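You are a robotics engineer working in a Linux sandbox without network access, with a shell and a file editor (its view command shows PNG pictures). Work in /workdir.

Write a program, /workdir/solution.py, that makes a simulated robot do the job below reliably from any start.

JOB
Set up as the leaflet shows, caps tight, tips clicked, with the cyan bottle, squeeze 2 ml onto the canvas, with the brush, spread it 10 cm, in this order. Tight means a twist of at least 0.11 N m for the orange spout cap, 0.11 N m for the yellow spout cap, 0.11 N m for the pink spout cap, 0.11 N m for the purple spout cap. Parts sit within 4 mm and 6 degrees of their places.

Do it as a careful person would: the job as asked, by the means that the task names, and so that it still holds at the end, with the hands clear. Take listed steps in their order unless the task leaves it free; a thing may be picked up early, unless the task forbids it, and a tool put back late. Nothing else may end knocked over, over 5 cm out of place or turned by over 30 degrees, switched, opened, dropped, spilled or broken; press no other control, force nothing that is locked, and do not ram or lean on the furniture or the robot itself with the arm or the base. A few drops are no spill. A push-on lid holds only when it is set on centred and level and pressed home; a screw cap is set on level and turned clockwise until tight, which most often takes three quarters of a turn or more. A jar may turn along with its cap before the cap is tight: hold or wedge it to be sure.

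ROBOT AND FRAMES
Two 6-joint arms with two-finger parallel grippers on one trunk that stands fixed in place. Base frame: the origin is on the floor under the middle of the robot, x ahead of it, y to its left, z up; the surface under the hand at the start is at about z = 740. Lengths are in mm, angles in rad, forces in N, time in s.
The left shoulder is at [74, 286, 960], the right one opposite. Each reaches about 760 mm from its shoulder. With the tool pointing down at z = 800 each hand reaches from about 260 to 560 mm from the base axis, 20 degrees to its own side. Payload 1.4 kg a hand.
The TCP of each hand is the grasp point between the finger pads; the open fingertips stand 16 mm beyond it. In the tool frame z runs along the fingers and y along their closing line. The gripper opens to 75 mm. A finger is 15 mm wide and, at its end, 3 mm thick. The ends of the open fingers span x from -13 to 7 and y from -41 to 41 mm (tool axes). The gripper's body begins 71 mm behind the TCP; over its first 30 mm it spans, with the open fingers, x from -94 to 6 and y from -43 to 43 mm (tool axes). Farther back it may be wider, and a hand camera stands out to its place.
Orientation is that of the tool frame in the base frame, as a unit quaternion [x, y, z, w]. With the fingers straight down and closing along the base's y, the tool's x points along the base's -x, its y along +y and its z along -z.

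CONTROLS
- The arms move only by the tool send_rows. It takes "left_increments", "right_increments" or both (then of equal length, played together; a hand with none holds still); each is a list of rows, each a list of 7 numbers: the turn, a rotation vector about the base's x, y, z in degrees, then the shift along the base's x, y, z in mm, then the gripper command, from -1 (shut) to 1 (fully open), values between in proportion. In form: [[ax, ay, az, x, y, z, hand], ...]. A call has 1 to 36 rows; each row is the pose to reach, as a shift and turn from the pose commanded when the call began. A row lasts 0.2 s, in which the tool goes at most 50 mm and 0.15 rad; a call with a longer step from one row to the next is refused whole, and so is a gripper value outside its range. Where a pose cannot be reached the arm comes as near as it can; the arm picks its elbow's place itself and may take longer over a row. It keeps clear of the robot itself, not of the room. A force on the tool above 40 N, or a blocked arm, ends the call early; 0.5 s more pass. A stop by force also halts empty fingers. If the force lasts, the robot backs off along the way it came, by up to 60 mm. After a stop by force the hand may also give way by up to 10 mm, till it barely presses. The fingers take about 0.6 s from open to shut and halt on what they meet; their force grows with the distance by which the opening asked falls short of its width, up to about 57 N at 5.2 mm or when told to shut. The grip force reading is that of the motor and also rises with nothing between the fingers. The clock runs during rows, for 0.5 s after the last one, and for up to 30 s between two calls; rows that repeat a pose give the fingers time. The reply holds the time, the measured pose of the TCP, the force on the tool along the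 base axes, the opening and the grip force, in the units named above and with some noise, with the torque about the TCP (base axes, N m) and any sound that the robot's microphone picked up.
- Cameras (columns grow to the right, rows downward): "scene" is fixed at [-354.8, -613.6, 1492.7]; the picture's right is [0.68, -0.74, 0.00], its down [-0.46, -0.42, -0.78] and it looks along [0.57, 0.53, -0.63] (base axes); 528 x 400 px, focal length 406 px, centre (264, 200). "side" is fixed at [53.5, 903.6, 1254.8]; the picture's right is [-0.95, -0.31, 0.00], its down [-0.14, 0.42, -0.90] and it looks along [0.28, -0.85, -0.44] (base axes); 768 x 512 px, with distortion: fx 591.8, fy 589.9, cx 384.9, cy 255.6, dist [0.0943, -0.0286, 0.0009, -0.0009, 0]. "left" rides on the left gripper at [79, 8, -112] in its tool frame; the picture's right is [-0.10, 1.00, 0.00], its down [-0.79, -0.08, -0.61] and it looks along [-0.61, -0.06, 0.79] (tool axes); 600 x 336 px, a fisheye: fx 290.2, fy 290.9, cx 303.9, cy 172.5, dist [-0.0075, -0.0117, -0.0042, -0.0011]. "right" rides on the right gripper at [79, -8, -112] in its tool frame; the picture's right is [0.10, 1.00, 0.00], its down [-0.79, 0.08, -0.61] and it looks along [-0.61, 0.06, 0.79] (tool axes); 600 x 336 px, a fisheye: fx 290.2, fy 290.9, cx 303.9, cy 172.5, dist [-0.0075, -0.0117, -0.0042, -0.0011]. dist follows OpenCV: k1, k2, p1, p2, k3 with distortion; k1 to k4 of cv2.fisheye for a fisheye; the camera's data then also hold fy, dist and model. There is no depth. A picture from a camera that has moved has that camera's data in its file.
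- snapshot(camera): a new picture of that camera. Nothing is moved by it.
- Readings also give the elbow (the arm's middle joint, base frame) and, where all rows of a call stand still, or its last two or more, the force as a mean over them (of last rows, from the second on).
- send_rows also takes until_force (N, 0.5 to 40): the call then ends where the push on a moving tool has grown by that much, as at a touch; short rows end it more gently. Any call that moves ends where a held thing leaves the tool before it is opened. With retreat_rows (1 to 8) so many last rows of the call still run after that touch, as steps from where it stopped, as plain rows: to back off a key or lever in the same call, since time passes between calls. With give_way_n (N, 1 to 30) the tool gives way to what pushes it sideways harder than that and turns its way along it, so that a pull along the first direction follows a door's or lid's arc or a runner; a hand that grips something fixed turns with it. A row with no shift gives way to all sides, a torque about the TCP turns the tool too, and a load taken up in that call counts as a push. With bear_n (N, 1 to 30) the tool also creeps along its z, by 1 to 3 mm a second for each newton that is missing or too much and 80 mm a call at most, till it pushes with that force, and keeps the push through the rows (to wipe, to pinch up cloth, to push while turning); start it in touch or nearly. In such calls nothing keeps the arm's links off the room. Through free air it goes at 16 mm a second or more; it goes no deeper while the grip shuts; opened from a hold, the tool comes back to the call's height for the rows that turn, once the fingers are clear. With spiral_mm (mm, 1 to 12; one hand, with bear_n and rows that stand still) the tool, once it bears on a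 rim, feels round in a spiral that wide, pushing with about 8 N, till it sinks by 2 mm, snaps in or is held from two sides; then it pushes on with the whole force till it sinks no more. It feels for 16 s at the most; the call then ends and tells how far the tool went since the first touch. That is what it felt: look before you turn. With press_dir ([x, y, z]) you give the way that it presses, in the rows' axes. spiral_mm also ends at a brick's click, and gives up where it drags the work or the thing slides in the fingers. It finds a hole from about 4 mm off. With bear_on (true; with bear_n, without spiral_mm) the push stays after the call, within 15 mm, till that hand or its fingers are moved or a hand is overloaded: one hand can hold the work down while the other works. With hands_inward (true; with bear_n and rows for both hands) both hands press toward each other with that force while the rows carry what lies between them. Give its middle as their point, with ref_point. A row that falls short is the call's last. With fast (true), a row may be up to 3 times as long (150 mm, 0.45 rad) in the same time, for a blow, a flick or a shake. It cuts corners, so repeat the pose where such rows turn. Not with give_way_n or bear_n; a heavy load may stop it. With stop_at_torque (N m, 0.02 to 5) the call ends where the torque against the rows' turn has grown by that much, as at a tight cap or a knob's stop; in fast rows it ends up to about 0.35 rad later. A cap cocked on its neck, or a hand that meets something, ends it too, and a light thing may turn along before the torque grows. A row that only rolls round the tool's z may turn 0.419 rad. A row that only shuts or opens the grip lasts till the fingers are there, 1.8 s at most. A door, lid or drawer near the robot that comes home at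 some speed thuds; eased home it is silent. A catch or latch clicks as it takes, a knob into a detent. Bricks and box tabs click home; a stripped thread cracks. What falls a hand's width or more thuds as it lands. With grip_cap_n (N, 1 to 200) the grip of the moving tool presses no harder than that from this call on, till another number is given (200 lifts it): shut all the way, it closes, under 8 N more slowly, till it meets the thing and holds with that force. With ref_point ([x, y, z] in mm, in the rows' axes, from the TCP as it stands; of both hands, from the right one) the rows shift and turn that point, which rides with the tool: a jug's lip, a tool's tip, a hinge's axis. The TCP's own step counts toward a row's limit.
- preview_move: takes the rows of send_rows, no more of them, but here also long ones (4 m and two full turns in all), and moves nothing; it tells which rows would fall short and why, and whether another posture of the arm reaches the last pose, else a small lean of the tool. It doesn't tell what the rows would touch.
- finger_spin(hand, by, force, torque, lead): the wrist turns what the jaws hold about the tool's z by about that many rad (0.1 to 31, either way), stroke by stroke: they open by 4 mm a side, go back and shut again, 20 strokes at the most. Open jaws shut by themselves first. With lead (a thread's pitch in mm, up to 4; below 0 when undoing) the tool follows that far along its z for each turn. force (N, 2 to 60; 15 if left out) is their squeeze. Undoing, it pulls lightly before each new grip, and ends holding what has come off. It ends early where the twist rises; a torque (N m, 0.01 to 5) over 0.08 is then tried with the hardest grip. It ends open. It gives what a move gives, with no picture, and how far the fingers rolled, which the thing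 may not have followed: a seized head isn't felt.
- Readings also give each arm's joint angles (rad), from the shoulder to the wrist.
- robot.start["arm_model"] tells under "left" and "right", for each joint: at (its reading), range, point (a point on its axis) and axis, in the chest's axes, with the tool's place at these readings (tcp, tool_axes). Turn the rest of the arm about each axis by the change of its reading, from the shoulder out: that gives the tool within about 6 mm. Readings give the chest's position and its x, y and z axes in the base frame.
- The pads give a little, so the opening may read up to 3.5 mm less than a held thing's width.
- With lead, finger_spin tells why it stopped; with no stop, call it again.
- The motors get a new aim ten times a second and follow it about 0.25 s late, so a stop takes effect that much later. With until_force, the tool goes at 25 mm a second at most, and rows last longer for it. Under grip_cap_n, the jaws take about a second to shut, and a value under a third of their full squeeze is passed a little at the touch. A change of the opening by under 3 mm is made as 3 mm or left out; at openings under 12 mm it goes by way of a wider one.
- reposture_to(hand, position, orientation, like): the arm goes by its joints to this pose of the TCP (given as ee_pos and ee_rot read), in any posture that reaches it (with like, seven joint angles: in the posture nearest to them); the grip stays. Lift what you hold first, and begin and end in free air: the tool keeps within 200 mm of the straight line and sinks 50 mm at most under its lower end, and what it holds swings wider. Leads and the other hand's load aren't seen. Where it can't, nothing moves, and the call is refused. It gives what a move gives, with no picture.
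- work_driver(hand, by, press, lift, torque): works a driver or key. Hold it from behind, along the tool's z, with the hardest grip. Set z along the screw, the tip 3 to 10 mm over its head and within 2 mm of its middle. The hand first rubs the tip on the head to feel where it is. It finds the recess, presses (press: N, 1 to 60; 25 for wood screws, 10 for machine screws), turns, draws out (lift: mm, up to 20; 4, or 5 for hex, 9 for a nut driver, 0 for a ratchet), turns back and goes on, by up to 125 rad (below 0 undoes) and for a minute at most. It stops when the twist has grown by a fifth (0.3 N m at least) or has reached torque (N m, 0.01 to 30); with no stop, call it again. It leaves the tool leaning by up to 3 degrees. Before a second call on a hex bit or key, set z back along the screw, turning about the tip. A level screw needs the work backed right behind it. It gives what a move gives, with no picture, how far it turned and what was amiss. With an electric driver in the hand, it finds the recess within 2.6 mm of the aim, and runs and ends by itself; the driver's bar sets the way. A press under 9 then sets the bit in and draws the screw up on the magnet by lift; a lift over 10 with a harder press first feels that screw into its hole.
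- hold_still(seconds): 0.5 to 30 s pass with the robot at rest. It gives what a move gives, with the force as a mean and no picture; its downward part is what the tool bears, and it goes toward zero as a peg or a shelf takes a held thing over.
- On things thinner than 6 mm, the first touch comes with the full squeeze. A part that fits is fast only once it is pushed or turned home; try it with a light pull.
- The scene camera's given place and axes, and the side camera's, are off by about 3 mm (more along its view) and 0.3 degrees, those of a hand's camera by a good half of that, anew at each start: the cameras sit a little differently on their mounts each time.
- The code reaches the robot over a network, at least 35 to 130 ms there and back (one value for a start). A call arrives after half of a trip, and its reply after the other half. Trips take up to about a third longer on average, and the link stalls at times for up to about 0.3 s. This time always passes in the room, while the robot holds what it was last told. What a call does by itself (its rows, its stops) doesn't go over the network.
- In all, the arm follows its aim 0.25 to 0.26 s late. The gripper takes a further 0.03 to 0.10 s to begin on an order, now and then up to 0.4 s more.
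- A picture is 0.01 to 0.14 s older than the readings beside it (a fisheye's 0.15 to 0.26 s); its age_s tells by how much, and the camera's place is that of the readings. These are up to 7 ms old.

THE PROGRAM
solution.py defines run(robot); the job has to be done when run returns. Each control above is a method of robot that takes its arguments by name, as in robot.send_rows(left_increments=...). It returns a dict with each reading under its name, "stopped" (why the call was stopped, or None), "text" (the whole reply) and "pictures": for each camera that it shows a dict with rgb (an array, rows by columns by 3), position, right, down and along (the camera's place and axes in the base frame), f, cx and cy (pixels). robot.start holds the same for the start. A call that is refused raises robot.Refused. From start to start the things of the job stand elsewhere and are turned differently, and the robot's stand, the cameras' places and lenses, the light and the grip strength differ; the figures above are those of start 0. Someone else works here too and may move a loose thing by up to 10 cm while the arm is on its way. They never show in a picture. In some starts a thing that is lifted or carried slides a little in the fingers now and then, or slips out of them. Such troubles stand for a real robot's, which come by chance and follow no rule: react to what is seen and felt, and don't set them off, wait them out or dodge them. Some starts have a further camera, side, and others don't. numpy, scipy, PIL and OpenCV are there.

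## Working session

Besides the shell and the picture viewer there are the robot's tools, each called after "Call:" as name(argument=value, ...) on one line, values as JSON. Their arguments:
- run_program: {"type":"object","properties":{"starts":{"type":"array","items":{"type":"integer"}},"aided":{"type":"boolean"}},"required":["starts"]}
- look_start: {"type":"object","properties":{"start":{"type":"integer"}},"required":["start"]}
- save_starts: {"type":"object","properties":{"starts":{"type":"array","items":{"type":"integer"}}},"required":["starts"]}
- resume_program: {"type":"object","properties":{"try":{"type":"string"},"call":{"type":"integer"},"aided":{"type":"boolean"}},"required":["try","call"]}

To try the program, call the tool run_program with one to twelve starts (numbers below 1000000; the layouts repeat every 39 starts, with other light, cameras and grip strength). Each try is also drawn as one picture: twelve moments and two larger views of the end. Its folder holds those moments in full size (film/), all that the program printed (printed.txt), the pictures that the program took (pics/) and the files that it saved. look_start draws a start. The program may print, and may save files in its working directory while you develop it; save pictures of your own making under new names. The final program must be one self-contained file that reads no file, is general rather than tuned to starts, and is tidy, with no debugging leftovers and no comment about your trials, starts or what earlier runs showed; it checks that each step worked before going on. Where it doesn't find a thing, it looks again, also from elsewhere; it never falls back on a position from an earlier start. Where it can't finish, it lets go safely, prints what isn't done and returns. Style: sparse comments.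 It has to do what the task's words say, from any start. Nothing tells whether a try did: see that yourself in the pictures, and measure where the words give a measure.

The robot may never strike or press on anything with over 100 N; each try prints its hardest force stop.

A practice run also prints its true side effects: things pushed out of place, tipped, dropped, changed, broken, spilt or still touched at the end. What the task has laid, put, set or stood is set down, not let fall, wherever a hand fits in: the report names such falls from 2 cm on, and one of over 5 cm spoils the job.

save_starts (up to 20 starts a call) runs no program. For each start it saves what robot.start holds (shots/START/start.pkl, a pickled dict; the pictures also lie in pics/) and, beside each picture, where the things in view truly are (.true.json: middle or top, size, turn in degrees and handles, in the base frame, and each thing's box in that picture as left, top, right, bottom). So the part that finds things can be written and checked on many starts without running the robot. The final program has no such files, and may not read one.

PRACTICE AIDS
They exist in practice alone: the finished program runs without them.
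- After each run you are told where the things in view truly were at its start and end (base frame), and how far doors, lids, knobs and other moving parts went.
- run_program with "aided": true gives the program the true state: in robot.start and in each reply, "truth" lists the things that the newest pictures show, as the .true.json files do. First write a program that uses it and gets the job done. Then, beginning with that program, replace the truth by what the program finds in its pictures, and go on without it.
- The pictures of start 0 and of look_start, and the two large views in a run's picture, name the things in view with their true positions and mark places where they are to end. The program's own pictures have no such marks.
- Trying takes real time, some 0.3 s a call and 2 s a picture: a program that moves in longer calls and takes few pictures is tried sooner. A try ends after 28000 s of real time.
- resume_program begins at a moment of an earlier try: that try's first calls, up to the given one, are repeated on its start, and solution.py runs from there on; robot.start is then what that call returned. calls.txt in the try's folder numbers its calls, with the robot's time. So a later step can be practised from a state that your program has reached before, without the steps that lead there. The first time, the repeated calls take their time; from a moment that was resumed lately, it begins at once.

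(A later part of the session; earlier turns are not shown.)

```bash
cd /workdir/w; cat src/c_things.py
```

```text
# ---------------------------------------------------------------- things

class Piece:
    """A convex body. Its paint names the layer that shows its outline; an inlay is a mark on another piece."""

    def __init__(self, points, paint=None, inlay=False):
        self.points, self.paint, self.inlay = np.asarray(points, float), paint, inlay
        self.planes = np.unique(ConvexHull(self.points).equations.round(5), axis=0)


def drum(low, low_radius, high, high_radius, paint=None, inlay=False):
    angle = np.arange(24) * np.pi / 12
    rings = [np.c_[r * np.cos(angle), r * np.sin(angle), np.full(24, z)] for z, r in ((low, low_radius), (high, high_radius))]
    return Piece(np.vstack(rings), paint, inlay)


def block(xs, ys, zs, paint=None):
    return Piece(grid(*(np.linspace(a, b, 2 + int(abs(b - a) // 40)) for a, b in (xs, ys)), zs), paint)


def oval_bar(sections, paint):
    angle = np.arange(12) * np.pi / 6
    return Piece(np.vstack([np.c_[np.full(12, x), wide * np.cos(angle), 7.5 + thick * np.sin(angle)]
                            for x, wide, thick in sections]), paint)


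def pieces_of(kind, paint):
    """A thing's origin is under its middle; that of the brush is under its neck, with x toward the bristles."""
    if kind == "riser":
        body = Piece(np.vstack([grid((-h, h), (-h, h), [z]) for h, z in ((21.75, 5.7), (17.1, 55), (17.05, 59.2), (16, 60))]), paint)
        foot = np.vstack([grid((h - 9.4, h), (h - 9.4, h), [z]) for h, z in ((22.3, 0.9), (21.75, 5.7))])
        return [body] + [Piece(foot * (x, y, 1), paint) for x, y in grid((1, -1), (1, -1))]
    if kind == "bottle":
        return [drum(2.1, 21.9, 81.2, 21.9, paint), drum(81.2, 21.9, 90.8, 14.4, paint), drum(90.8, 14.4, 94.4, 14.2, paint),
                drum(94.4, 11.8, 110, 11.8), drum(109.5, 9.3, 110, 9.3, paint, True)]
    if kind == "cap":
        return [drum(0.2, 16, 15.3, 16, paint), drum(15.3, 7.4, 29.3, 6.2, paint), drum(29.3, 3.3, 38.3, 2.9, paint),
                drum(38.3, 2.9, 40, 1.6, paint)]
    if kind == "tip":
        return [drum(0.2, 6.2, 15.5, 6.4, paint), drum(15.5, 6.4, 18.5, 4.3, paint)]
    if kind == "cup":
        return [drum(0, 20, 59.5, 25), drum(59.3, 23.5, 59.9, 23.5, paint, True)]
    if kind == "squeeze bottle":
        return [drum(0, 21, 84, 21, paint), drum(84, 21, 110, 19), drum(110, 16, 128, 16), drum(128, 4.5, 158, 2)]
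    if kind == "canvas":
        return [block((-63.1, 63.1), (-126.6, 126.6), (-0.5, 17.6), paint)]
    if kind == "brush":
        return [oval_bar([(-88, 4, 3), (-84, 8.5, 5), (-74, 11, 6), (-55, 12.2, 6.5), (-35, 11.2, 6.3), (0, 8.2, 5.5)], paint),
                oval_bar([(0, 8.2, 5.5), (34, 18.5, 6.5)], paint), oval_bar([(34, 20, 7.5), (70, 20, 7.5)], "yellow"),
                block((70, 122), (-19.5, 19.5), (2, 13))]
    if kind == "stand":
        return [block((-50, 50), (-70, 70), (0, 50))]
    return [block((-87, 167), (-175, 175), (TABLE, MAT)), block((95, 167), (-175, 175), (MAT, RACK_TOP))]


class Thing:
    """A part of the kit. It rides on its carrier (the tray, a hand or another thing), if it has one."""

    def __init__(self, name, kind, paint=None, pieces=None):
        self.name, self.kind, self.paint = name, kind, paint
        self.pieces = pieces or pieces_of(kind, paint)
        self.points = np.vstack([piece.points for piece in self.pieces])
        self.middle = (self.points.min(0) + self.points.max(0)) / 2
        self.radius = norm(self.points - self.middle).max()
        self.carrier, self.local, self.doubt = None, None, None
        self.fold = {"riser": 4, "canvas": 1, "brush": 1}.get(kind, 36)
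        self.convincing = 0.3 if kind == "cup" else 0.45
        self.lost = True

    @property
    def pose(self):
        return self.local if self.carrier is None or self.local is None else self.carrier.pose @ self.local

    def put(self, pose, carrier=None):
        self.carrier, self.local = carrier, pose if carrier is None else inverse(carrier.pose) @ pose

    def rides_on(self, other):
        return self.carrier is other or isinstance(self.carrier, Thing) and self.carrier.rides_on(other)

    def hulls(self):
        return [apply(self.pose, piece.points) for piece in self.pieces]

    def balls(self):
        """Rows of centre and radius that roughly fill the thing."""
        low, high = self.points.min(0), self.points.max(0)
        counts = (high - low) // 44 * 2 + 1 + 2 * (np.arange(3) == 2)
        centres = low + (grid(*map(np.arange, counts)) + 0.5) / counts * (high - low)
        return np.c_[centres, np.maximum(-self.distance(centres, np.eye(4)), 0) + 6]

    def distance(self, points, pose=None):
        """How far points lie outside the thing; too little near its corners, and only rough when far."""
        local = apply(inverse(self.pose if pose is None else pose), points)
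        distance = norm(local - np.clip(local, self.points.min(0), self.points.max(0)))
        near = distance < 60
        inside = np.min([(local[near] @ piece.planes[:, :3].T + piece.planes[:, 3]).max(-1) for piece in self.pieces], 0)
        distance[near] = np.where(distance[near] > 0, np.maximum(inside, distance[near]), inside)
        return distance


def pierces(piece, eye, targets, grow, beyond):
    """Whether the rays from the eye to the targets (and on past them, with `beyond`) pass through a piece."""
    height = piece.planes[:, :3] @ eye + piece.planes[:, 3] - grow
    rate = (targets - eye) @ piece.planes[:, :3].T + 1e-12
    enter = np.where(rate < 0, -height / rate, 0.0).max(1)
    return (enter < np.where(rate > 0, -height / rate, np.inf).min(1)) & ((enter < 1) | beyond)


def outline(view, thing, pose, others=(), spacing=2.5):
    """Visible stretches of a thing's painted outline: (paint, points, outward normals, depth of paint) for each."""
    eye = apply(inverse(pose), view.eye)[0]
    distance = norm(thing.middle - eye)
    ahead = (thing.middle - eye) / distance
    across = np.linalg.svd(ahead[None])[2][1:]
    pixel = distance / view.focal[0]
    near = []
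    for other in others:
        there = inverse(other.pose) @ pose
        offset = apply(inverse(there), other.middle)[0] - eye
        if other is not thing and norm(np.cross(offset, ahead)) < other.radius + thing.radius * max(offset @ ahead / distance, 1):
            near += [(piece, there, piece.paint) for piece in other.pieces if not piece.inlay]
    stretches = []
    for piece in thing.pieces:
        depth = (piece.points - eye) @ ahead
        if piece.paint is None or depth.min() < 10 or piece.inlay and eye[2] - piece.points[0, 2] < 0.3 * distance:
            continue
        flat = ((piece.points - eye) @ across.T / depth[:, None] * distance).astype(np.float32)
        order = cv2.convexHull(flat, returnPoints=False)[:, 0]
        corners, loop = piece.points[np.r_[order, order[0]]], flat[np.r_[order, order[0]]]
        length = np.r_[0, np.cumsum(norm(np.diff(loop, axis=0)))]
        count = int(np.clip(length[-1] / pixel / spacing, 24 if thing.kind == "tip" and length[-1] > 50 else 8, 80))
        at = (np.arange(count) + 0.5) / count * length[-1]
        points = np.stack([np.interp(at, length, c) for c in corners.T], 1)
        normals = np.cross(np.diff(corners, axis=0)[np.searchsorted(length, at) - 1], points - eye)
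        normals *= np.sign((normals * (points - piece.points.mean(0))).sum(1))[:, None] / (norm(normals)[:, None] + 1e-9)
        outside = points + normals * pixel * 1.5
        shown = view.sees(apply(pose, outside)) & view.sees(apply(pose, points - normals * pixel * 1.5))
        for other in thing.pieces:
            if other is not piece and not other.inlay and not piece.inlay:
                shown &= ~pierces(other, eye, outside, 0.0, True)
        for other, there, paint in near:
            shown &= ~pierces(other, apply(there, eye)[0], apply(there, points + (eye - points) * 4 / distance),
                              0.5 * pixel, paint == piece.paint)
        if shown.any():
            width = 2 * cv2.contourArea(loop) / length[-1]
            stretches.append((piece.paint, points[shown], normals[shown], np.clip(0.35 * width, 1.5 * pixel, 12 * pixel)))
    return stretches


def contrast(view, stretches, poses):
    """The summed step of paint across an outline at each pose, and the number of its points."""
    total, count = np.zeros(poses.shape[:-2]), 0
    for paint, points, normals, depth in stretches:
        pairs = view.project(apply(poses, np.vstack([points - normals * depth, points + normals * depth * 0.8])))
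        inner, outer = np.split(view.sample(view.layer(paint), pairs), 2, -1)
        total, count = total + (inner - outer).sum(-1), count + len(points)
    return total, count


def likeness(thing, pose, views, others):
    """How well the pictures show a thing at a pose (up to 1), and on how many outline points that rests."""
    scores = np.array([contrast(view, outline(view, thing, pose, others), pose) for view in views], float)
    return scores[:, 0].sum() / max(scores[:, 1].sum(), 1), scores[:, 1].sum()


def thing_edges(view, thing, pose, others, reach):
    found = []
    for paint, points, normals, _ in outline(view, thing, pose, others):
        pixels = view.project(apply(pose, points))
        outward = view.project(apply(pose, points + normals)) - pixels
        outward /= norm(outward)[:, None] + 1e-9
        steps, share, clear = view.profiles(view.layer(paint), pixels, outward, reach + 2.5)
        if reach > 2.5 and paint != "hollow":
            offset, height, good = peaks(-ndimage.gaussian_filter1d(share, 2.0, order=1)[:, 4:-4], steps[4:-4])
            good &= height > 0.06
        else:
            tint = view.profiles(view.tint(paint), pixels, outward, reach + 2.5)[1]
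            offset, height, good = peaks(-ndimage.gaussian_filter1d(tint, 1.5, order=1)[:, 4:-4], steps[4:-4])
            good &= (share[:, :6].max(1) - share[:, -4:].min(1) > (0.1 if paint == "hollow" else 0.45))
        good &= clear[np.arange(len(good)), np.searchsorted(steps, offset + 1.5)]
        found.append(np.c_[points, pixels + (offset[:, None] + 0.35) * outward, outward][good])
    return np.vstack(found + [np.zeros((0, 7))])


def adjust(things, guesses, doubt, views, others, reaches=(6, 3, 2)):
    """Fits things and cameras together to the outlines in the views.

    The doubt covers the steps of the things, then those of the cameras. Gives all these poses and their covariance.
    """
    guesses = np.array([*guesses, *(view.pose for view in views)])
    steps, poses, covariance = np.zeros(len(doubt)), guesses, doubt
    for reach in reaches:
        sightings = [(i, j, view, thing_edges(view, thing, view.pose @ inverse(poses[j]) @ poses[i], others, reach))
                     for i, thing in enumerate(things) for j, view in enumerate(views, len(things))]
        for _ in range(3):
            curvature, pull = np.zeros_like(doubt), np.zeros_like(steps)
            for i, j, view, edges in sightings:
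                if len(edges) < 4:
                    continue
                pixels = view.project(apply(nudged(poses[i], PROBES), edges[:, :3]), poses[j])
                residuals = ((pixels - edges[:, 3:5]) * edges[:, 5:]).sum(-1)
                slope = np.zeros((len(edges), len(poses), 6))
                slope[:, i] = (residuals[1:] - residuals[0]).T / PROBES.sum(0)
                slope[:, j] = -slope[:, i] @ lever(poses[i, :3, 3] - poses[j, :3, 3])
                slope = slope.reshape(len(edges), -1)
                # Blur and shading grow and shift a whole outline by a part of a pixel.
                common = np.c_[np.full(len(edges), 0.35), 0.2 * edges[:, 5:]]
                noise = np.diag(0.7 ** 2 / robust(residuals[0], 0.35 * reach)) + common @ common.T
                weighted = np.linalg.solve(noise, slope).T
                curvature, pull = curvature + weighted @ slope, pull + weighted @ residuals[0]
            covariance = np.linalg.solve(np.eye(len(doubt)) + doubt @ curvature, doubt)
            steps = covariance @ (curvature @ steps - pull)
            poses = nudged(guesses, steps.reshape(-1, 6))
    return poses, covariance


def fit_thing(thing, guess, doubt, views, others, reaches=(6, 3, 2)):
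    """Refines one thing's pose; gives it with its covariance."""
    poses, covariance = adjust([thing], [guess], block_diag(doubt, *(view.doubt for view in views)), views, others, reaches)
    return poses[0], covariance[:6, :6]


def resting(thing, slide):
    """The doubt of a thing that stands on a known level."""
    return spread((slide, slide, 0.3), (0.05, 0.05, 0.01 if thing.fold > 4 else 2 * slide))


HEADINGS = {"riser": np.arange(0, 90, 15), "canvas": np.arange(-30, 31, 6), "brush": np.arange(0, 360, 10)}


def candidates(thing, view, level, others):
    """Places where a blob of the thing's paint might be the thing, as (place, radius of doubt)."""
    mask = (view.layer(thing.paint) > 0.6) & (view.clear > 0)
    mask &= view.silhouette([hull for other in others if other is not thing
                             and (other.paint == thing.paint or other.kind not in ("riser", "bottle", "cap", "tip"))
                             for hull in other.hulls()], 2) == 0
    mask = cv2.morphologyEx(mask.astype(np.uint8), cv2.MORPH_OPEN, np.ones((2, 2), np.uint8))
    painted = np.vstack([piece.points for piece in thing.pieces if piece.paint == thing.paint])
    _, _, stats, centres = cv2.connectedComponentsWithStats(mask)
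    for area, centre in zip(stats[1:, 4], centres[1:]):
        place = view.on_level(centre, level + (painted[:, 2].min() + painted[:, 2].max()) / 2)
        if area >= 10 and norm(place - view.eye) < 900:
            pixels = view.project(painted + (place[0], place[1], level))
            ratio = area / max(cv2.contourArea(cv2.convexHull(pixels.astype(np.float32))), 1.0)
            if 0.2 < ratio < 3.5:
                yield place, 5 + thing.radius * (0.5 if 0.6 < ratio < 1.3 else 0.9)


def find(thing, views, level, others, allowed):
    """The best sighting of a thing that stands on a level, as (likeness, pose, covariance); None if there is none."""
    best, tried, steps = None, [], grid(*[np.linspace(-1, 1, 15)] * 2)
    for view in views:
        for place, radius in candidates(thing, view, level, others):
            if not allowed(place) or any(norm(place[:2] - old) < 0.5 * thing.radius for old in tried):
                continue
            options = []
            for angle in HEADINGS.get(thing.kind, [0]):
                pose = shift(place[0], place[1], level) @ turn("z", angle * DEG)
                poses = shift(*(steps * radius).T) @ pose
                total, count = contrast(view, outline(view, thing, pose, others, 5.0), poses)
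                options.append((total.max() / (count + 3), poses[total.argmax()]))
            score, pose = max(options, key=lambda option: option[0])
            if score < 0.25:
                continue
            pose = fit_thing(thing, pose, resting(thing, 10.0), [view], others, reaches=(8, 4))[0]
            pose, covariance = fit_thing(thing, pose, resting(thing, 10.0), views, others)
            score, count = likeness(thing, pose, views, others)
            if score > 0.3:
                tried.append(pose[:2, 3])
            score *= count / (count + 5)
            if allowed(pose[:3, 3]) and (best is None or score > best[0]):
                best = score, pose, covariance
    return best
```

```bash
cd /workdir/w; cat src/e_world.py
```

```text
# ---------------------------------------------------------------- what is known of the room

PARKED = {"left": np.array([0.35, 0.0, 1.6, 1.25, 0.0, 0.0]), "right": np.array([-0.15, 0.0, 1.6, 1.25, 0.0, 0.0])}
SURVEY = {"left": [(290, 90, 960, -35, -5), (290, 240, 960, -20, -8), (280, 380, 960, 10, -8), (420, 250, 960, -60, 25),
                   (380, 160, 940, -10, 15)],
          "right": [(290, -90, 975, 35, -3), (280, -270, 975, 20, -5), (270, -400, 975, -10, -5), (440, -320, 975, 0, 12),
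                    (430, -230, 975, 65, 25), (400, -160, 975, 10, 15)]}


def postures():
    """Many tool poses from the arm's foot, from which to choose one to look from."""
    q = np.random.default_rng(2).uniform((-1.3, -0.6, 0.6, -0.6, -1.1, -1.6), (1.3, 1.3, 2.4, 1.45, 1.1, 1.6), (150000, 6))
    tools = links(q[joint_room(q) > 0.06])[-1]
    return tools[(tools[:, 0, 3] > 130) & (np.abs(tools[:, 2, 3] - 50) < 150) & (tools[:, 2, 2] < -0.3)]


POSTURES = postures()


def crowding(clearance):
    return np.where(clearance > 0, (7 / (np.abs(clearance) + 1.5)) ** 2, np.inf)


class World:
    """The arms, the things, and the ways of looking at them and of moving among them."""

    def __init__(self, robot):
        self.robot, self.calibration = robot, Calibration()
        self.arms = [Arm(robot, self.calibration, side) for side in FEET]
        self.tray = Thing("tray", "tray")
        self.tray.put(self.calibration.tray())
        self.canvas, self.brush = Thing("canvas", "canvas", "marble"), Thing("brush", "brush", "orange")
        self.cyan, self.cup = Thing("cyan bottle", "squeeze bottle", "teal"), Thing("drip cup", "cup", "hollow")
        self.risers = [Thing("riser", "riser", "sky") for _ in FRAMES]
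        self.bottles, self.caps, self.tips = ([Thing(f"{colour} {kind}", kind, colour) for colour in COLOURS]
                                              for kind in ("bottle", "cap", "tip"))
        self.things = [self.canvas, self.brush, *self.risers, self.cyan, *self.bottles, self.cup, *self.caps, *self.tips]
        self.fixtures = [self.tray]
        self.plate = Thing("base plate", "room", pieces=[block((-90, 172), (-445, 445), (790, 862))])
        self.plate.put(np.eye(4))
        self.room = [self.plate]
        self.white = {}

    def other(self, arm):
        return self.arms[arm is self.arms[0]]

    def solids(self, *without):
        return [thing for thing in self.fixtures + self.things if thing.local is not None
                and not any(thing is left or thing.rides_on(left) for left in without)]

    def standing(self, *without):
        """What may hide a thing in a picture."""
        return ([thing for thing in self.solids(*without) if thing in self.fixtures or not thing.lost]
                + [arm.fingers() for arm in self.arms])

    def on_table(self, place):
        x, y = apply(inverse(self.tray.pose), place)[0, :2]
        return -215 < x < 340 and abs(y) < 700 and not (-80 < x < 175 and abs(y) < 170)

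    # Looking

    def look(self, arm):
        """Takes a picture and learns from the tray in it where the camera is."""
        picture = self.robot.snapshot(camera=arm.side)["pictures"][arm.side]
        arm.q = solve_joints(inverse(FEET[arm.side]) @ View.stated_pose(picture) @ inverse(MOUNTS[arm.side]))
        view = View(picture, *self.calibration.expect(arm.side, arm.q, arm.drift))
        view.arm, view.q, view.drift = arm, arm.q, arm.drift
        view.clear &= 1 - view.silhouette(finger_hulls(arm.gap), 3, self.calibration.mount(arm.side))
        centres, radii = (rows[2 * len(FINGER_BALLS):] for rows in self.other(arm).balls(self.other(arm).q, 0, False))
        for pixel, size in zip(view.project(centres), radii / norm(centres - view.eye) * view.focal[0]):
            cv2.circle(view.clear, tuple(map(int, pixel)), int(1.1 * size) + 2, 0, -1)
        view.white = self.white.get(arm.side, view.white)
        view.placed = self.place_view(view)
        if view.placed:
            arm.trim = self.calibration.trim(arm.side, arm.q, arm.drift, view.pose)
            if arm.side not in self.white and view.balance(apply(self.tray.pose, BARE_TABLE)):
                self.white[arm.side] = view.white
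        else:
            view.pose = arm.pose @ self.calibration.mount(arm.side)
            view.doubt = spread(0.7, 0.15)
        DEV.viewed(self, view)  # dev
        return view

    def place_view(self, view):
        """Fits a view to the tray, which may have slid; tells whether that worked."""
        calibration, tray, state = self.calibration, self.tray.pose, (view.arm.side, view.q, view.drift)
        hidden = view.silhouette([hull for thing in self.solids() + [self.other(view.arm).fingers()]
                                  if thing is not self.tray and norm(thing.pose[:2, 3] - view.eye[:2]) < 700 for hull in thing.hulls()], 2)
        saved = calibration.covariance.copy()
        best = None
        for slide in (0, 4, 50):
            calibration.loosen_tray(slide, slide / 5)
            view.pose, view.doubt = calibration.expect(*state)
            vague = view.doubt.diagonal()[:3].max() > 3 ** 2 or view.doubt.diagonal()[3:].max() > (0.7 * DEG) ** 2
            start = None
            if view.doubt.diagonal()[:3].max() > 12 ** 2 or view.doubt.diagonal()[3:].max() > (1.2 * DEG) ** 2:
                start = nudged(view.pose, search(lambda x: tray_match(view, tray, nudged(view.pose, x), hidden), view.doubt))
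            fit = fit_camera(view, tray, start, hidden, (8, 5, 3, 2) if vague else (5, 3, 2))
            if fit is None:
                break
            step = difference(fit[0], view.pose)
            surprise = step @ np.linalg.solve(view.doubt, step)
            DEV.note("tray", slide, fit[3], surprise, step * (1, 1, 1, 57.3, 57.3, 57.3))  # dev
            if fit[3] > (0.7 if slide > 10 else 0.55) and surprise < 25:
                best = fit
                break
        if best is None:
            calibration.covariance = saved
            view.pose, view.doubt = calibration.expect(*state)
            return False
        view.doubt = np.linalg.inv(np.linalg.inv(view.doubt) + best[1]) + spread(0.15, 0.03)
        view.pose = calibration.learn(*state, *best[:3])
        self.tray.put(calibration.tray())
        return True

    def level_of(self, thing):
        return TABLE + 50 if thing is self.canvas else TABLE

    def seek(self, thing, views, within=np.inf):
        """Searches the views for a thing, near its last place if asked; tells whether it was found."""
        others = self.standing(thing)

        def allowed(place):
            return (self.on_table(place) and (thing.local is None or norm(place - thing.pose[:3, 3]) < within)
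                    and all(other.distance(place[None] + (0, 0, 8))[0] > 4 for other in others))

        found = find(thing, views, self.level_of(thing), others, allowed)
        DEV.note("seek", thing.name, found and (round(float(found[0]), 2), found[1][:3, 3]))  # dev
        if found is None or found[0] < thing.convincing:
            return False
        thing.put(found[1])
        thing.doubt, thing.lost = found[2], False
        return True

    def refit(self, thing, view, slide=4.0):
        """Measures a standing thing anew. Gives None if it is out of sight, else whether it is there."""
        others = self.standing(thing)
        pose, doubt = fit_thing(thing, thing.pose, resting(thing, slide), [view], others)
        score, count = likeness(thing, pose, [view], others)
        DEV.note("refit", thing.name, score, count, difference(pose, thing.pose) * (1, 1, 1, 57.3, 57.3, 57.3), np.sqrt(doubt.diagonal()[:2]))  # dev
        if count < 10:
            return None
        if score < thing.convincing:
            return False
        thing.put(pose, thing.carrier)
        thing.doubt, thing.lost = doubt, False
        return True

    def gauge(self, doubts, views):
        """Measures things together with the cameras; each has its own doubt against what carries it."""
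        things = list(doubts)
        owners = things + [view.arm for view in views]
        poses = [thing.pose for thing in things] + [view.pose for view in views]
        chain = np.eye(6 * len(owners)).reshape(len(owners), 6, -1)
        for i, thing in enumerate(things):
            if thing.carrier in owners:
                j = owners.index(thing.carrier)
                chain[i] += lever(poses[i][:3, 3] - poses[j][:3, 3]) @ chain[j]
                if j >= len(things):
                    poses[i] = poses[j] @ inverse(self.calibration.mount(thing.carrier.side)) @ thing.local
        chain = chain.reshape(6 * len(owners), -1)
        doubt = chain @ block_diag(*doubts.values(), *(view.doubt for view in views)) @ chain.T
        found, covariance = adjust(things, poses[:len(things)], doubt, views, self.standing())
        for i, owner in enumerate(owners): DEV.note("   gauge", getattr(owner, "name", None) or owner.side, difference(found[i], poses[i]) * D6, np.sqrt(covariance.diagonal()[6 * i:6 * i + 6]) * D6)  # dev
        for view, pose in zip(views, found[len(things):]):
            view.pose, view.arm.trim = pose, self.calibration.trim(view.arm.side, view.q, view.drift, pose)
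        for thing, pose in zip(things, found):
            thing.put(pose, thing.carrier)
        for view in views: DEV.draw(self, view, "gauge", things)  # dev

    def look_both(self, arm):
        """A view from the other hand and one from this one, both placed against the tray as it is now."""
        first, tray = self.look(self.other(arm)), self.tray.pose
        second = self.look(arm)
        if first.placed:
            first.pose = self.tray.pose @ inverse(tray) @ first.pose
        return [first, second]

    def review(self, view):
        """Checks the loose things in a view and follows those that have been moved."""
        for thing in self.things:
            if thing.carrier is None and not thing.lost and norm(thing.pose[:3, 3] - view.eye) < 480:
                score, count = likeness(thing, thing.pose, [view], self.standing(thing))
                if count >= 16 and score < 0.6 * thing.convincing and self.refit(thing, view) is False:
                    thing.lost = True
        for thing in self.things:
            if thing.lost:
                self.seek(thing, [view], 140)

    def viewpoints(self, arm, middle, without, floor, across=False):
        """Joint angles from which the hand's camera has a free sight of a place, the best first.

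        It looks from above, or else across the other camera's line of sight.
        """
        partner, mount = self.other(arm), self.calibration.mount(arm.side)
        tools = np.vstack([arm.target[None], self.calibration.foot(arm.side) @ POSTURES])
        x, y, z = apply(inverse(tools @ mount), middle)[:, 0].T
        good = (np.abs(x) < 0.8 * z) & (y > -0.42 * z) & (y * z < 0.6 * x ** 2 - 0.25 * z ** 2) & (z > 170)
        good &= tools[:, 2, 3] > floor
        q, eyes, aside = arm.motors(tools[good]), (tools[good] @ mount)[:, :3, 3], (x / z)[good]
        reach = norm(eyes - middle)
        rays = (middle - eyes) / reach[:, None]
        way = joint_way(q, arm.goal)
        cost = reach / 100 + np.abs(aside) + way / 400 + (way > 5) + 0.25 * (q[:, 4:] ** 2).sum(1)
        if across:
            sight = middle - (partner.pose @ self.calibration.mount(partner.side))[:3, 3]
            cost += 2.5 / (norm(np.cross(rays, sight / norm(sight))) + 0.01) + 4 * (rays[:, 2] + 0.5) ** 2
        else:
            cost += 4 * (1 + rays[:, 2])
        centres, radii = partner.balls(partner.q, partner.gap, False)
        along = (centres - middle) @ rays.T
        gaps = np.sqrt(np.maximum(norm(centres - middle)[:, None] ** 2 - np.minimum(along, 0) ** 2, 0)) - radii[:, None]
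        cost += np.interp(gaps.min(0), (-3, 4, 12), (6, 1, 0))
        best = np.argsort(np.where(joint_room(q) > 0.03, cost, np.inf))[:400]
        q, eyes, cost = q[best], eyes[best], cost[best]
        rays, reach = rays[best], reach[best]  # dev
        for other in self.solids(*self.arms, *without):
            for piece in other.pieces:
                cost += 5 * pierces(piece, apply(inverse(other.pose), middle)[0], apply(inverse(other.pose), eyes), 4.0, False)
        roomy = self.clearance(arm, q, 30, partner=across or partner.held is not None) > 20 if len(q) else []
        DEV.note("   viewpoints", arm.side, across, len(q), np.sum(roomy), np.sort(cost[roomy])[:3], rays[roomy][cost[roomy].argmin()] if np.any(roomy) else "", reach[roomy][cost[roomy].argmin()] if np.any(roomy) else "")  # dev
        return q[roomy][np.argsort(cost[roomy])]

    def look_at(self, arm, thing, floor=TABLE + 185):
        """Looks at a thing from above, with the other hand if this one cannot."""
        for arm in arm, self.other(arm):
            choices = self.viewpoints(arm, apply(thing.pose, thing.middle)[0], (thing,), floor)
            if len(choices):
                break
        else:
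            raise Failed(f"the {thing.name} cannot be looked at")
        self.travel(arm, choices[0], 10 if arm.held is None else None)
        view = self.look(arm)
        self.review(view)
        return view

    def watch(self, worker, middle, without, across=True):
        """Brings the free hand's camera to where it sees what the working hand does at a place."""
        arm = self.other(worker)
        choices = self.viewpoints(arm, middle, without, TABLE + 130, across)
        if len(choices):
            self.travel(arm, choices[0], 10, insist=False)
        return len(choices) > 0

    def survey(self):
        """Calibrates both hands on the tray and finds all things."""
        views = []
        for arm in self.arms:
            self.go(arm, PARKED[arm.side], 10, 0)
        for arm in self.arms:
            for x, y, z, azimuth, tilt in SURVEY[arm.side]:
                self.go(arm, arm.motors(hand_pose((x, y, z), azimuth * DEG, tilt * DEG)))
                views.append(self.look(arm))
            self.go(arm, PARKED[arm.side], rest=0)
        if len(self.white) < 2:
            raise Failed("the tray was not found")
        for view in views:
            view.white, view.cache = self.white[view.arm.side], {}
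            view.pose, view.doubt = self.calibration.expect(view.arm.side, view.q, view.drift)
            fit = fit_camera(view, self.tray.pose)
            if fit is not None and fit[3] > 0.55:
                view.pose = fit[0]
        for thing in self.things:
            self.seek(thing, views)
        self.furnish()
        DEV.surveyed(self, views)  # dev

    def furnish(self):
        """Adds the canvas's stand, the wall and the room that the leaflet may take."""
        tray = self.tray.pose
        deepest = max([apply(inverse(tray), thing.pose[:3, 3])[0, 0] for thing in self.things if not thing.lost] + [155])
        wedges = [Piece([(x + dx, y, TABLE + z) for y in ys for dx, z in ((0, 0), (125, 280), (300, 0), (300, 280))])
                  for x, ys in ((183, (-190, 300)), (deepest + 35, (-360, -190)))]
        behind = Thing("leaflet", "room", pieces=wedges + [block((-300, 500), (-800, -720), (TABLE, 1400))])
        behind.put(tray)
        self.room = [self.plate, behind]
        if not self.canvas.lost:
            stand = Thing("stand", "stand")
            stand.put(self.canvas.pose @ shift(0, 0, -50))
            self.fixtures = [self.tray, stand]

    # Moving

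    def clearance(self, arm, q, gap, without=(), load=True, partner=True):
        """The least distance between the arm and the room, for each set of joint angles."""
        centres, radii = arm.balls(q, gap, load)
        above = centres[..., 2] - radii - TABLE
        # The fingertips may go right down to the table.
        above[..., :8] += 12
        least = above.min(-1)
        low, high = centres.min((0, 1)) - 90, centres.max((0, 1)) + 90
        for thing in self.solids(arm, *without) + self.room:
            middle = apply(thing.pose, thing.middle)[0]
            if norm(middle - np.clip(middle, low, high)) < thing.radius:
                least = np.minimum(least, (thing.distance(centres) - radii).min(-1))
        if partner:
            there, sizes = self.other(arm).balls(self.other(arm).q, self.other(arm).gap)
            apart = cdist(centres.reshape(-1, 3), there[18:]) - sizes[18:]
            least = np.minimum(least, (apart.min(1).reshape(centres.shape[:2]) - radii).min(-1) - 30)
        return least

    def route(self, arm, goal, gap):
        """A short and roomy way in joint space: its cost beyond that of the straight way, and its corners."""
        ends = np.array([arm.goal, goal])
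        poses = self.calibration.tool(arm.side, ends)
        upright = arm.held is not None and lean(poses @ arm.held.local).max() < 8 * DEG
        inward = (FEET[arm.side][:3, 3] - poses[:, :3, 3]) * (1, 1, 0)
        inward /= norm(inward)[:, None]
        rng = np.random.default_rng(1)
        lifts = grid((0, 35, 80, 130), (0, 35, 80, 130))
        plain = np.zeros((len(lifts), 2, 3))
        plain[..., 2] = lifts
        varied = rng.uniform(0, 120, (40, 2, 1)) * inward + rng.uniform((-25, -25, 20), (25, 25, 220), (40, 2, 3))
        best = np.inf, None
        for offsets in (plain, varied):
            vias = np.clip(arm.motors(shift(*np.moveaxis(offsets, -1, 0)) @ poses), JOINT_LOW + 0.02, JOINT_HIGH - 0.02)
            for pair in vias:
                corners = np.vstack([ends[0], pair, ends[1]])
                length = np.r_[0, np.cumsum(joint_way(corners[:-1], corners[1:]) + 1e-6)]
                if length[-1] / 100 > best[0]:
                    continue
                at = np.linspace(0, length[-1], 3 + int(length[-1] / 22))[1:-1]
                q = np.stack([np.interp(at, length, c) for c in corners.T], 1)
                allowance = np.clip(18 - 0.3 * np.minimum(at, length[-1] - at), 0, None)
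                cost = length[-1] / 100 + 3 * crowding(self.clearance(arm, q, gap) - 10 + allowance).max()
                if upright:
                    cost += (lean(self.calibration.tool(arm.side, q) @ arm.held.local).max() / (14 * DEG)) ** 4
                if cost < best[0]:
                    best = cost, corners[1:]
            if best[0] < joint_way(*ends) / 100 + 4:
                break
        return best[0] - joint_way(*ends) / 100, best[1]

    def travel(self, arm, goal, opening=None, insist=True, rest=1):
        """Takes an arm to joint angles. With `insist`, the other arm is parked if it is in the way."""
        if joint_way(arm.goal, goal) < 5:
            return
        other, gap = self.other(arm), max(arm.gap, opening or 0)
        insist = insist and other.held is None and joint_way(other.goal, PARKED[other.side]) > 20
        crowded = insist and self.clearance(arm, goal[None], gap, [self.tray, *self.things])[0] < 25
        cost, corners = (np.inf, None) if crowded else self.route(arm, goal, gap)
        if insist and cost > 6:
            self.travel(other, PARKED[other.side], insist=False, rest=0)
            cost, corners = self.route(arm, goal, gap)
        if corners is None:
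            raise Failed("no free way for the arm")
        self.go(arm, corners, opening, rest)

    def go(self, arm, corners, opening=None, rest=1):
        arm.trim = np.zeros(6)
        if not arm.follow(corners, 40.0 if arm.held is None else 30.0, opening=opening, rest=rest):
            raise Failed("the arm was stopped on its way")
```

```bash
cd /workdir/w; cat src/f_hands.py
```

```text
# ---------------------------------------------------------------- picking up and setting down

# Width between the fingers, height of their lowest corner, squeeze, weight.
GRIPS = {"riser": (35.5, 46.0, 25.0, 0.1), "bottle": (23.6, 97.0, 30.0, 1.0), "cap": (32.0, 2.5, 30.0, 0.0),
         "tip": (13.0, 8.0, 200.0, 0.0), "cup": (47.5, 42.0, 6.0, 0.1), "squeeze bottle": (45.0, 52.0, 2.0, 1.0),
         "canvas": (18.0, 0.0, 200.0, 1.0), "brush": (17.5, 1.5, 200.0, 0.2)}
TILTS = np.array([-16, -8, 0, 8, 16, 24, 31, 37, 42, 46, 50, 55, 60, 66, 72]) * DEG
RISE = 32.0


def holds_of(thing, tilts=TILTS):
    """Tool poses in a thing's frame, one for each tilt."""
    height = GRIPS[thing.kind][1] + 5.5 * (np.abs(np.sin(tilts)) + np.cos(tilts))
    return hand_pose(np.outer(height, (0, 0, 1)), 0.0, tilts) @ shift(0, 0, -11)


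def spins_of(thing):
    return turn("z", np.arange(thing.fold) * 2 * np.pi / thing.fold)


def clear_of(thing, tool, share=1.0):
    """Where the open hand comes from and goes back to: above the thing, or behind it if it is taken from the side."""
    if thing.kind in ("squeeze bottle", "canvas"):
        return tool @ shift(0, 0, -48 * share)
    return shift(0, 0, RISE * share) @ tool


class Site:
    """Where a thing is to go: a pose on a carrier, entered from above by some depth and maybe pressed home."""

    def __init__(self, carrier, local, depth=0.0, snap=False, keyed=False):
        self.carrier, self.local, self.depth, self.snap, self.keyed = carrier, local, depth, snap, keyed

    @property
    def pose(self):
        return self.local if self.carrier is None else self.carrier.pose @ self.local


class Hands(World):
    """Takes things from place to place."""

    # Planning

    def rate_way(self, arm, tools, gap, without, load=False):
        """The cost of going through tool poses; their first axis runs along the way."""
        q = arm.motors(tools)
        room = joint_room(q).min(0)
        good, cost = room > 0.0, np.full(room.shape, np.inf)
        if good.any():
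            clearance = self.clearance(arm, q[:, good].reshape(-1, 6), gap, without, load, False)
            cost[good] = (crowding(clearance.reshape(len(q), -1).min(0) - 1) + (0.12 / (room[good] + 0.02)) ** 2
                          + 0.25 * (q[0, good, 4:] ** 2).sum(-1))
        return cost

    def rate(self, arm, thing, site, holds):
        """The cost of working on a thing at a site, for each hold and each spin of the thing."""
        tools = site.pose @ spins_of(thing) @ holds[:, None]
        way = np.array([tools, clear_of(thing, tools, 0.7), shift(0, 0, RISE + site.depth) @ tools])
        return self.rate_way(arm, way, GRIPS[thing.kind][0] + 14, (thing,)) + (np.pi - lean(tools)) ** 2

    def spots(self, thing, count):
        """Free places on the table that both arms can reach."""
        places = apply(self.tray.pose, grid(np.arange(-170, 130, 30), np.arange(-390, 391, 30), [TABLE]))
        free = np.min([other.distance(places + (0, 0, height)) for other in self.solids(thing) + self.room for height in (8, 50)], 0)
        reach = np.max([norm(places[:, :2] - foot[:2, 3]) for foot in FEET.values()], 0)
        cost = crowding((free - 28) / 3) + (reach / 480) ** 6
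        chosen = []
        while len(chosen) < count and np.isfinite(cost.min()):
            chosen.append(places[cost.argmin()])
            cost[norm(places - chosen[-1]) < 55] = np.inf
        return chosen

    def leg(self, thing, start, end):
        """The best way for one arm to take a thing from site to site: (cost, arm, hold)."""
        holds, best = holds_of(thing), (np.inf, None, None)
        for arm in self.arms:
            there = self.rate(arm, thing, end, holds).min(1)
            if there.min() < best[0]:
                cost = self.rate(arm, thing, start, holds) + there[:, None]
                tilt, spin = np.unravel_index(cost.argmin(), cost.shape)
                if cost.min() < best[0]:
                    best = cost.min(), arm, spins_of(thing)[spin] @ holds[tilt]
        return best

    def plan(self, thing, site):
        """The next move of a thing toward its site, straight or by way of a stop: (cost, arm, hold, site)."""
        start = Site(None, thing.pose)
        best = *self.leg(thing, start, site), site
        for place in self.spots(thing, 5) if best[0] > 10 else ():
            for angle in (0, 30, 60) if thing.fold == 4 else (0,):
                stop = Site(None, shift(*place) @ turn("z", angle * DEG))
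                cost, arm, hold = self.leg(thing, start, stop)
                if cost + 6 < best[0]:
                    cost += 6 + self.leg(thing, stop, site)[0]
                    best = (cost, arm, hold, stop) if cost < best[0] else best
        DEV.note("plan", thing.name, best[0], best[1] and best[1].side, "direct" if best[3] is site else best[3].pose[:2, 3], best[1] and 180 - lean(best[2]) / DEG)  # dev
        return best

    # Measuring

    def in_hand(self, arm, slide):
        """The doubt of a held thing, which can slide and swing between the pads."""
        axes = np.kron(np.eye(2), arm.pose[:3, :3]) @ lever(arm.held.local[:3, 3] - (0, 0, 11))
        return axes @ spread((slide, 0.7, slide), (0.4, slide, 0.4)) @ axes.T

    def stack(self, thing):
        """The doubts of a thing in the rack and of those under it, the lowest first."""
        if thing is None or thing is self.tray:
            return {}
        own = spread((1.2, 1.2, 0.3), (0.1, 0.1, 0.01)) if thing.carrier is self.tray else spread(0.2, (0.2, 0.2, 0.01))
        return {**self.stack(thing.carrier), thing: own}

    def measure(self, arm, site, watched, slide):
        """Measures how the held thing lies in the hand and where it is against its site."""
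        thing = arm.held
        views = self.look_both(arm) if watched else [self.look(arm)]
        self.gauge({**self.stack(site.carrier), thing: self.in_hand(arm, slide)}, views)
        score, count = likeness(thing, thing.pose, views, self.standing())
        DEV.note("measured", thing.name, score, count, difference(thing.pose, site.pose)[:3], "lean", lean(thing.pose) / DEG)  # dev

    # Acting

    def pick(self, arm, thing, hold):
        width, _, squeeze, weight = GRIPS[thing.kind]
        self.travel(arm, arm.motors(clear_of(thing, thing.pose @ hold)), width + 14)
        view = self.look(arm)
        there = self.refit(thing, view, max(1.5, np.sqrt(thing.doubt[:2, :2].trace())))
        DEV.draw(self, view, "pick", [thing])  # dev
        if there is False:
            thing.lost = True
            raise Failed(f"the {thing.name} is no longer there")
        tool = thing.pose @ hold
        arm.settle(clear_of(thing, tool, 0.19))
        arm.glide(clear_of(thing, tool, -0.07), 4.0)
        DEV.note("at grasp", difference(tool, arm.pose)[:3])  # dev
        arm.grip(0, squeeze)
        if abs(arm.gap - width + 1) > 4:
            arm.grip(width + 14)
            arm.glide(clear_of(thing, arm.target))
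            thing.lost = True
            raise Failed(f"the fingers missed the {thing.name}")
        offset, thing.former = (inverse(tool) @ arm.pose)[:3, 3], thing.pose
        arm.take(thing, shift(-offset[0], 0, -offset[2]) @ inverse(hold))
        arm.glide(shift(0, 0, RISE) @ arm.target, force=(0, 0, weight))

    def bring(self, arm, site):
        """Carries the held thing above its site; gives the tool's pose as a function of the thing's place there."""
        thing = arm.held
        cost = self.rate(arm, thing, site, inverse(thing.local)[None])[0, :1 if site.keyed else None]
        if np.isinf(cost.min()):
            raise Failed(f"the {thing.name} cannot be brought to its place")
        spin = spins_of(thing)[cost.argmin()]

        def tool(height, x=0.0, y=0.0):
            return shift(x, y, height) @ site.pose @ spin @ inverse(thing.local)

        self.travel(arm, arm.motors(tool(site.depth + 24)))
        return tool

    def line_up(self, arm, site, tool, watched):
        for _ in range(4):
            arm.settle(tool(site.depth + 6))
            self.measure(arm, site, watched, 1.0)
            if norm(difference(arm.pose, tool(0))[:2]) < (1.3 if site.snap else 1.8):
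                break

    def enter(self, arm, site, tool, radius):
        """Lowers the held thing lightly into the site, circling if a radius is given; tells whether it went in."""
        row = np.arange(22 if radius else 12)
        height = np.interp(row, (1, 9), (site.depth + 5, max(site.depth - 12, -3)))
        circle = np.interp(row, (5, 10, 16, 20), (0, 0.6, 1, 0)) * radius * np.exp(0.9j * row)
        arm.wiggle(arm.motors(tool(height, circle.real, circle.imag)), np.interp(row, (0, len(row) - 4, len(row)), (1.2, 1.3, 0.4)))
        height = difference(arm.pose, tool(0))[2]
        DEV.note("entered", radius, difference(arm.pose, tool(0))[:3])  # dev
        return height < max(site.depth - 7, site.depth / 2)

    def click(self, arm, site, tool):
        """Slips a push fit on and presses it home; tells whether it was heard to snap."""
        arm.wiggle(arm.motors(tool(np.linspace(site.depth + 5, site.depth - 4, 10))), np.linspace(1.4, 0.6, 10))
        DEV.note("slipped on", difference(arm.pose, tool(0)) * D6)  # dev
        DEV.both(self, arm, "slipped on")  # dev
        start = site.depth - 4
        for press in 13, 19:
            loads = press * np.r_[np.linspace(0, 1, 8)[1:], 1, np.linspace(1, 0, 6)[1:]]
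            heights = start * np.interp(np.arange(len(loads)), (0, 6), (0.9, 0)) - loads / 8
            arm.play(arm.motors(tool(heights)), force=np.outer(loads, (0, 0, -1)), rest=1)
            start = difference(arm.pose, tool(0))[2]
            DEV.note("pressed", press, difference(arm.pose, tool(0)) * D6)  # dev
            DEV.both(self, arm, "pressed")  # dev
            if "snap" in arm.heard or start > site.depth - 2.5:
                break
        return "snap" in arm.heard

    def release(self, arm, pose, carrier):
        thing, arm.held = arm.held, None
        thing.put(pose, carrier)
        thing.doubt = resting(thing, 2.0)
        arm.grip(GRIPS[thing.kind][0] + 12)
        arm.bias = arm.bare_bias
        arm.glide(clear_of(thing, arm.target), force=np.zeros(3))

    def set_down(self, arm, site):
        thing = arm.held
        tool = self.bring(arm, site)
        watched = site.depth > 0 and self.watch(arm, site.pose[:3, 3] + (0, 0, site.depth + 18), (site.carrier,))
        self.measure(arm, site, watched, 2.0)
        for radius in (0, 1.8, 3.0, 4.0) if site.depth else ():
            self.line_up(arm, site, tool, watched)
            if self.click(arm, site, tool) if site.snap else self.enter(arm, site, tool, radius):
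                break
            arm.glide(tool(site.depth + 8))
        else:
            if site.depth:
                raise Failed(f"the {thing.name} does not go into its place")
            arm.settle(tool(6))
        arm.glide(tool(-3), 5.0, force=(0, 0, -1), rest=1)
        DEV.note("down", difference(arm.pose, tool(0)) * D6)  # dev
        self.calibration.loosen_tray(0.5, 0.1)
        pose = thing.pose
        place = site.pose[:3, 3] if site.depth else (*pose[:2, 3], site.pose[2, 3])
        self.release(arm, shift(*place) @ turn("z", heading(pose)), site.carrier)
        if watched:
            views = self.look_both(arm)
            self.gauge({**self.stack(site.carrier), thing: spread((1.5, 1.5, 2.5), (1.5, 1.5, 3 if thing.fold < 5 else 0.01))}, views)
            DEV.note("PLACED", thing.name, likeness(thing, thing.pose, views, self.standing()), difference(thing.pose, site.pose) * D6)  # dev
            thing.put(shift(*thing.pose[:2, 3], site.pose[2, 3]) @ turn("z", heading(thing.pose)), site.carrier)

    def hunt(self, thing):
        if thing.local is None or not self.seek(thing, [self.look_at(self.nearest(thing), thing)], 140):
            raise Failed(f"the {thing.name} was not found")

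    def nearest(self, thing):
        return min(self.arms, key=lambda arm: norm(FEET[arm.side][:3, 3] - thing.pose[:3, 3]))

    def locate(self, thing, accuracy):
        """Makes sure of a loose thing's place."""
        if not thing.lost and thing.doubt[:2, :2].trace() > accuracy ** 2:
            thing.lost = self.refit(thing, self.look_at(self.nearest(thing), thing)) is False
        if thing.lost:
            self.hunt(thing)

    def move(self, thing, site):
        for _ in range(6):
            try:
                self.locate(thing, 1.0 if thing.kind == "tip" else 2.0)
                _, arm, hold, end = self.plan(thing, site)
                if arm is None:
                    raise Failed(f"the {thing.name} cannot be reached")
                self.pick(arm, thing, hold)
            except Failed as trouble:
                DEV.note("TROUBLE", trouble)  # dev
                continue
            self.set_down(arm, end)
            if end is site:
                return
        raise Failed(f"the {thing.name} is not in its place")
```

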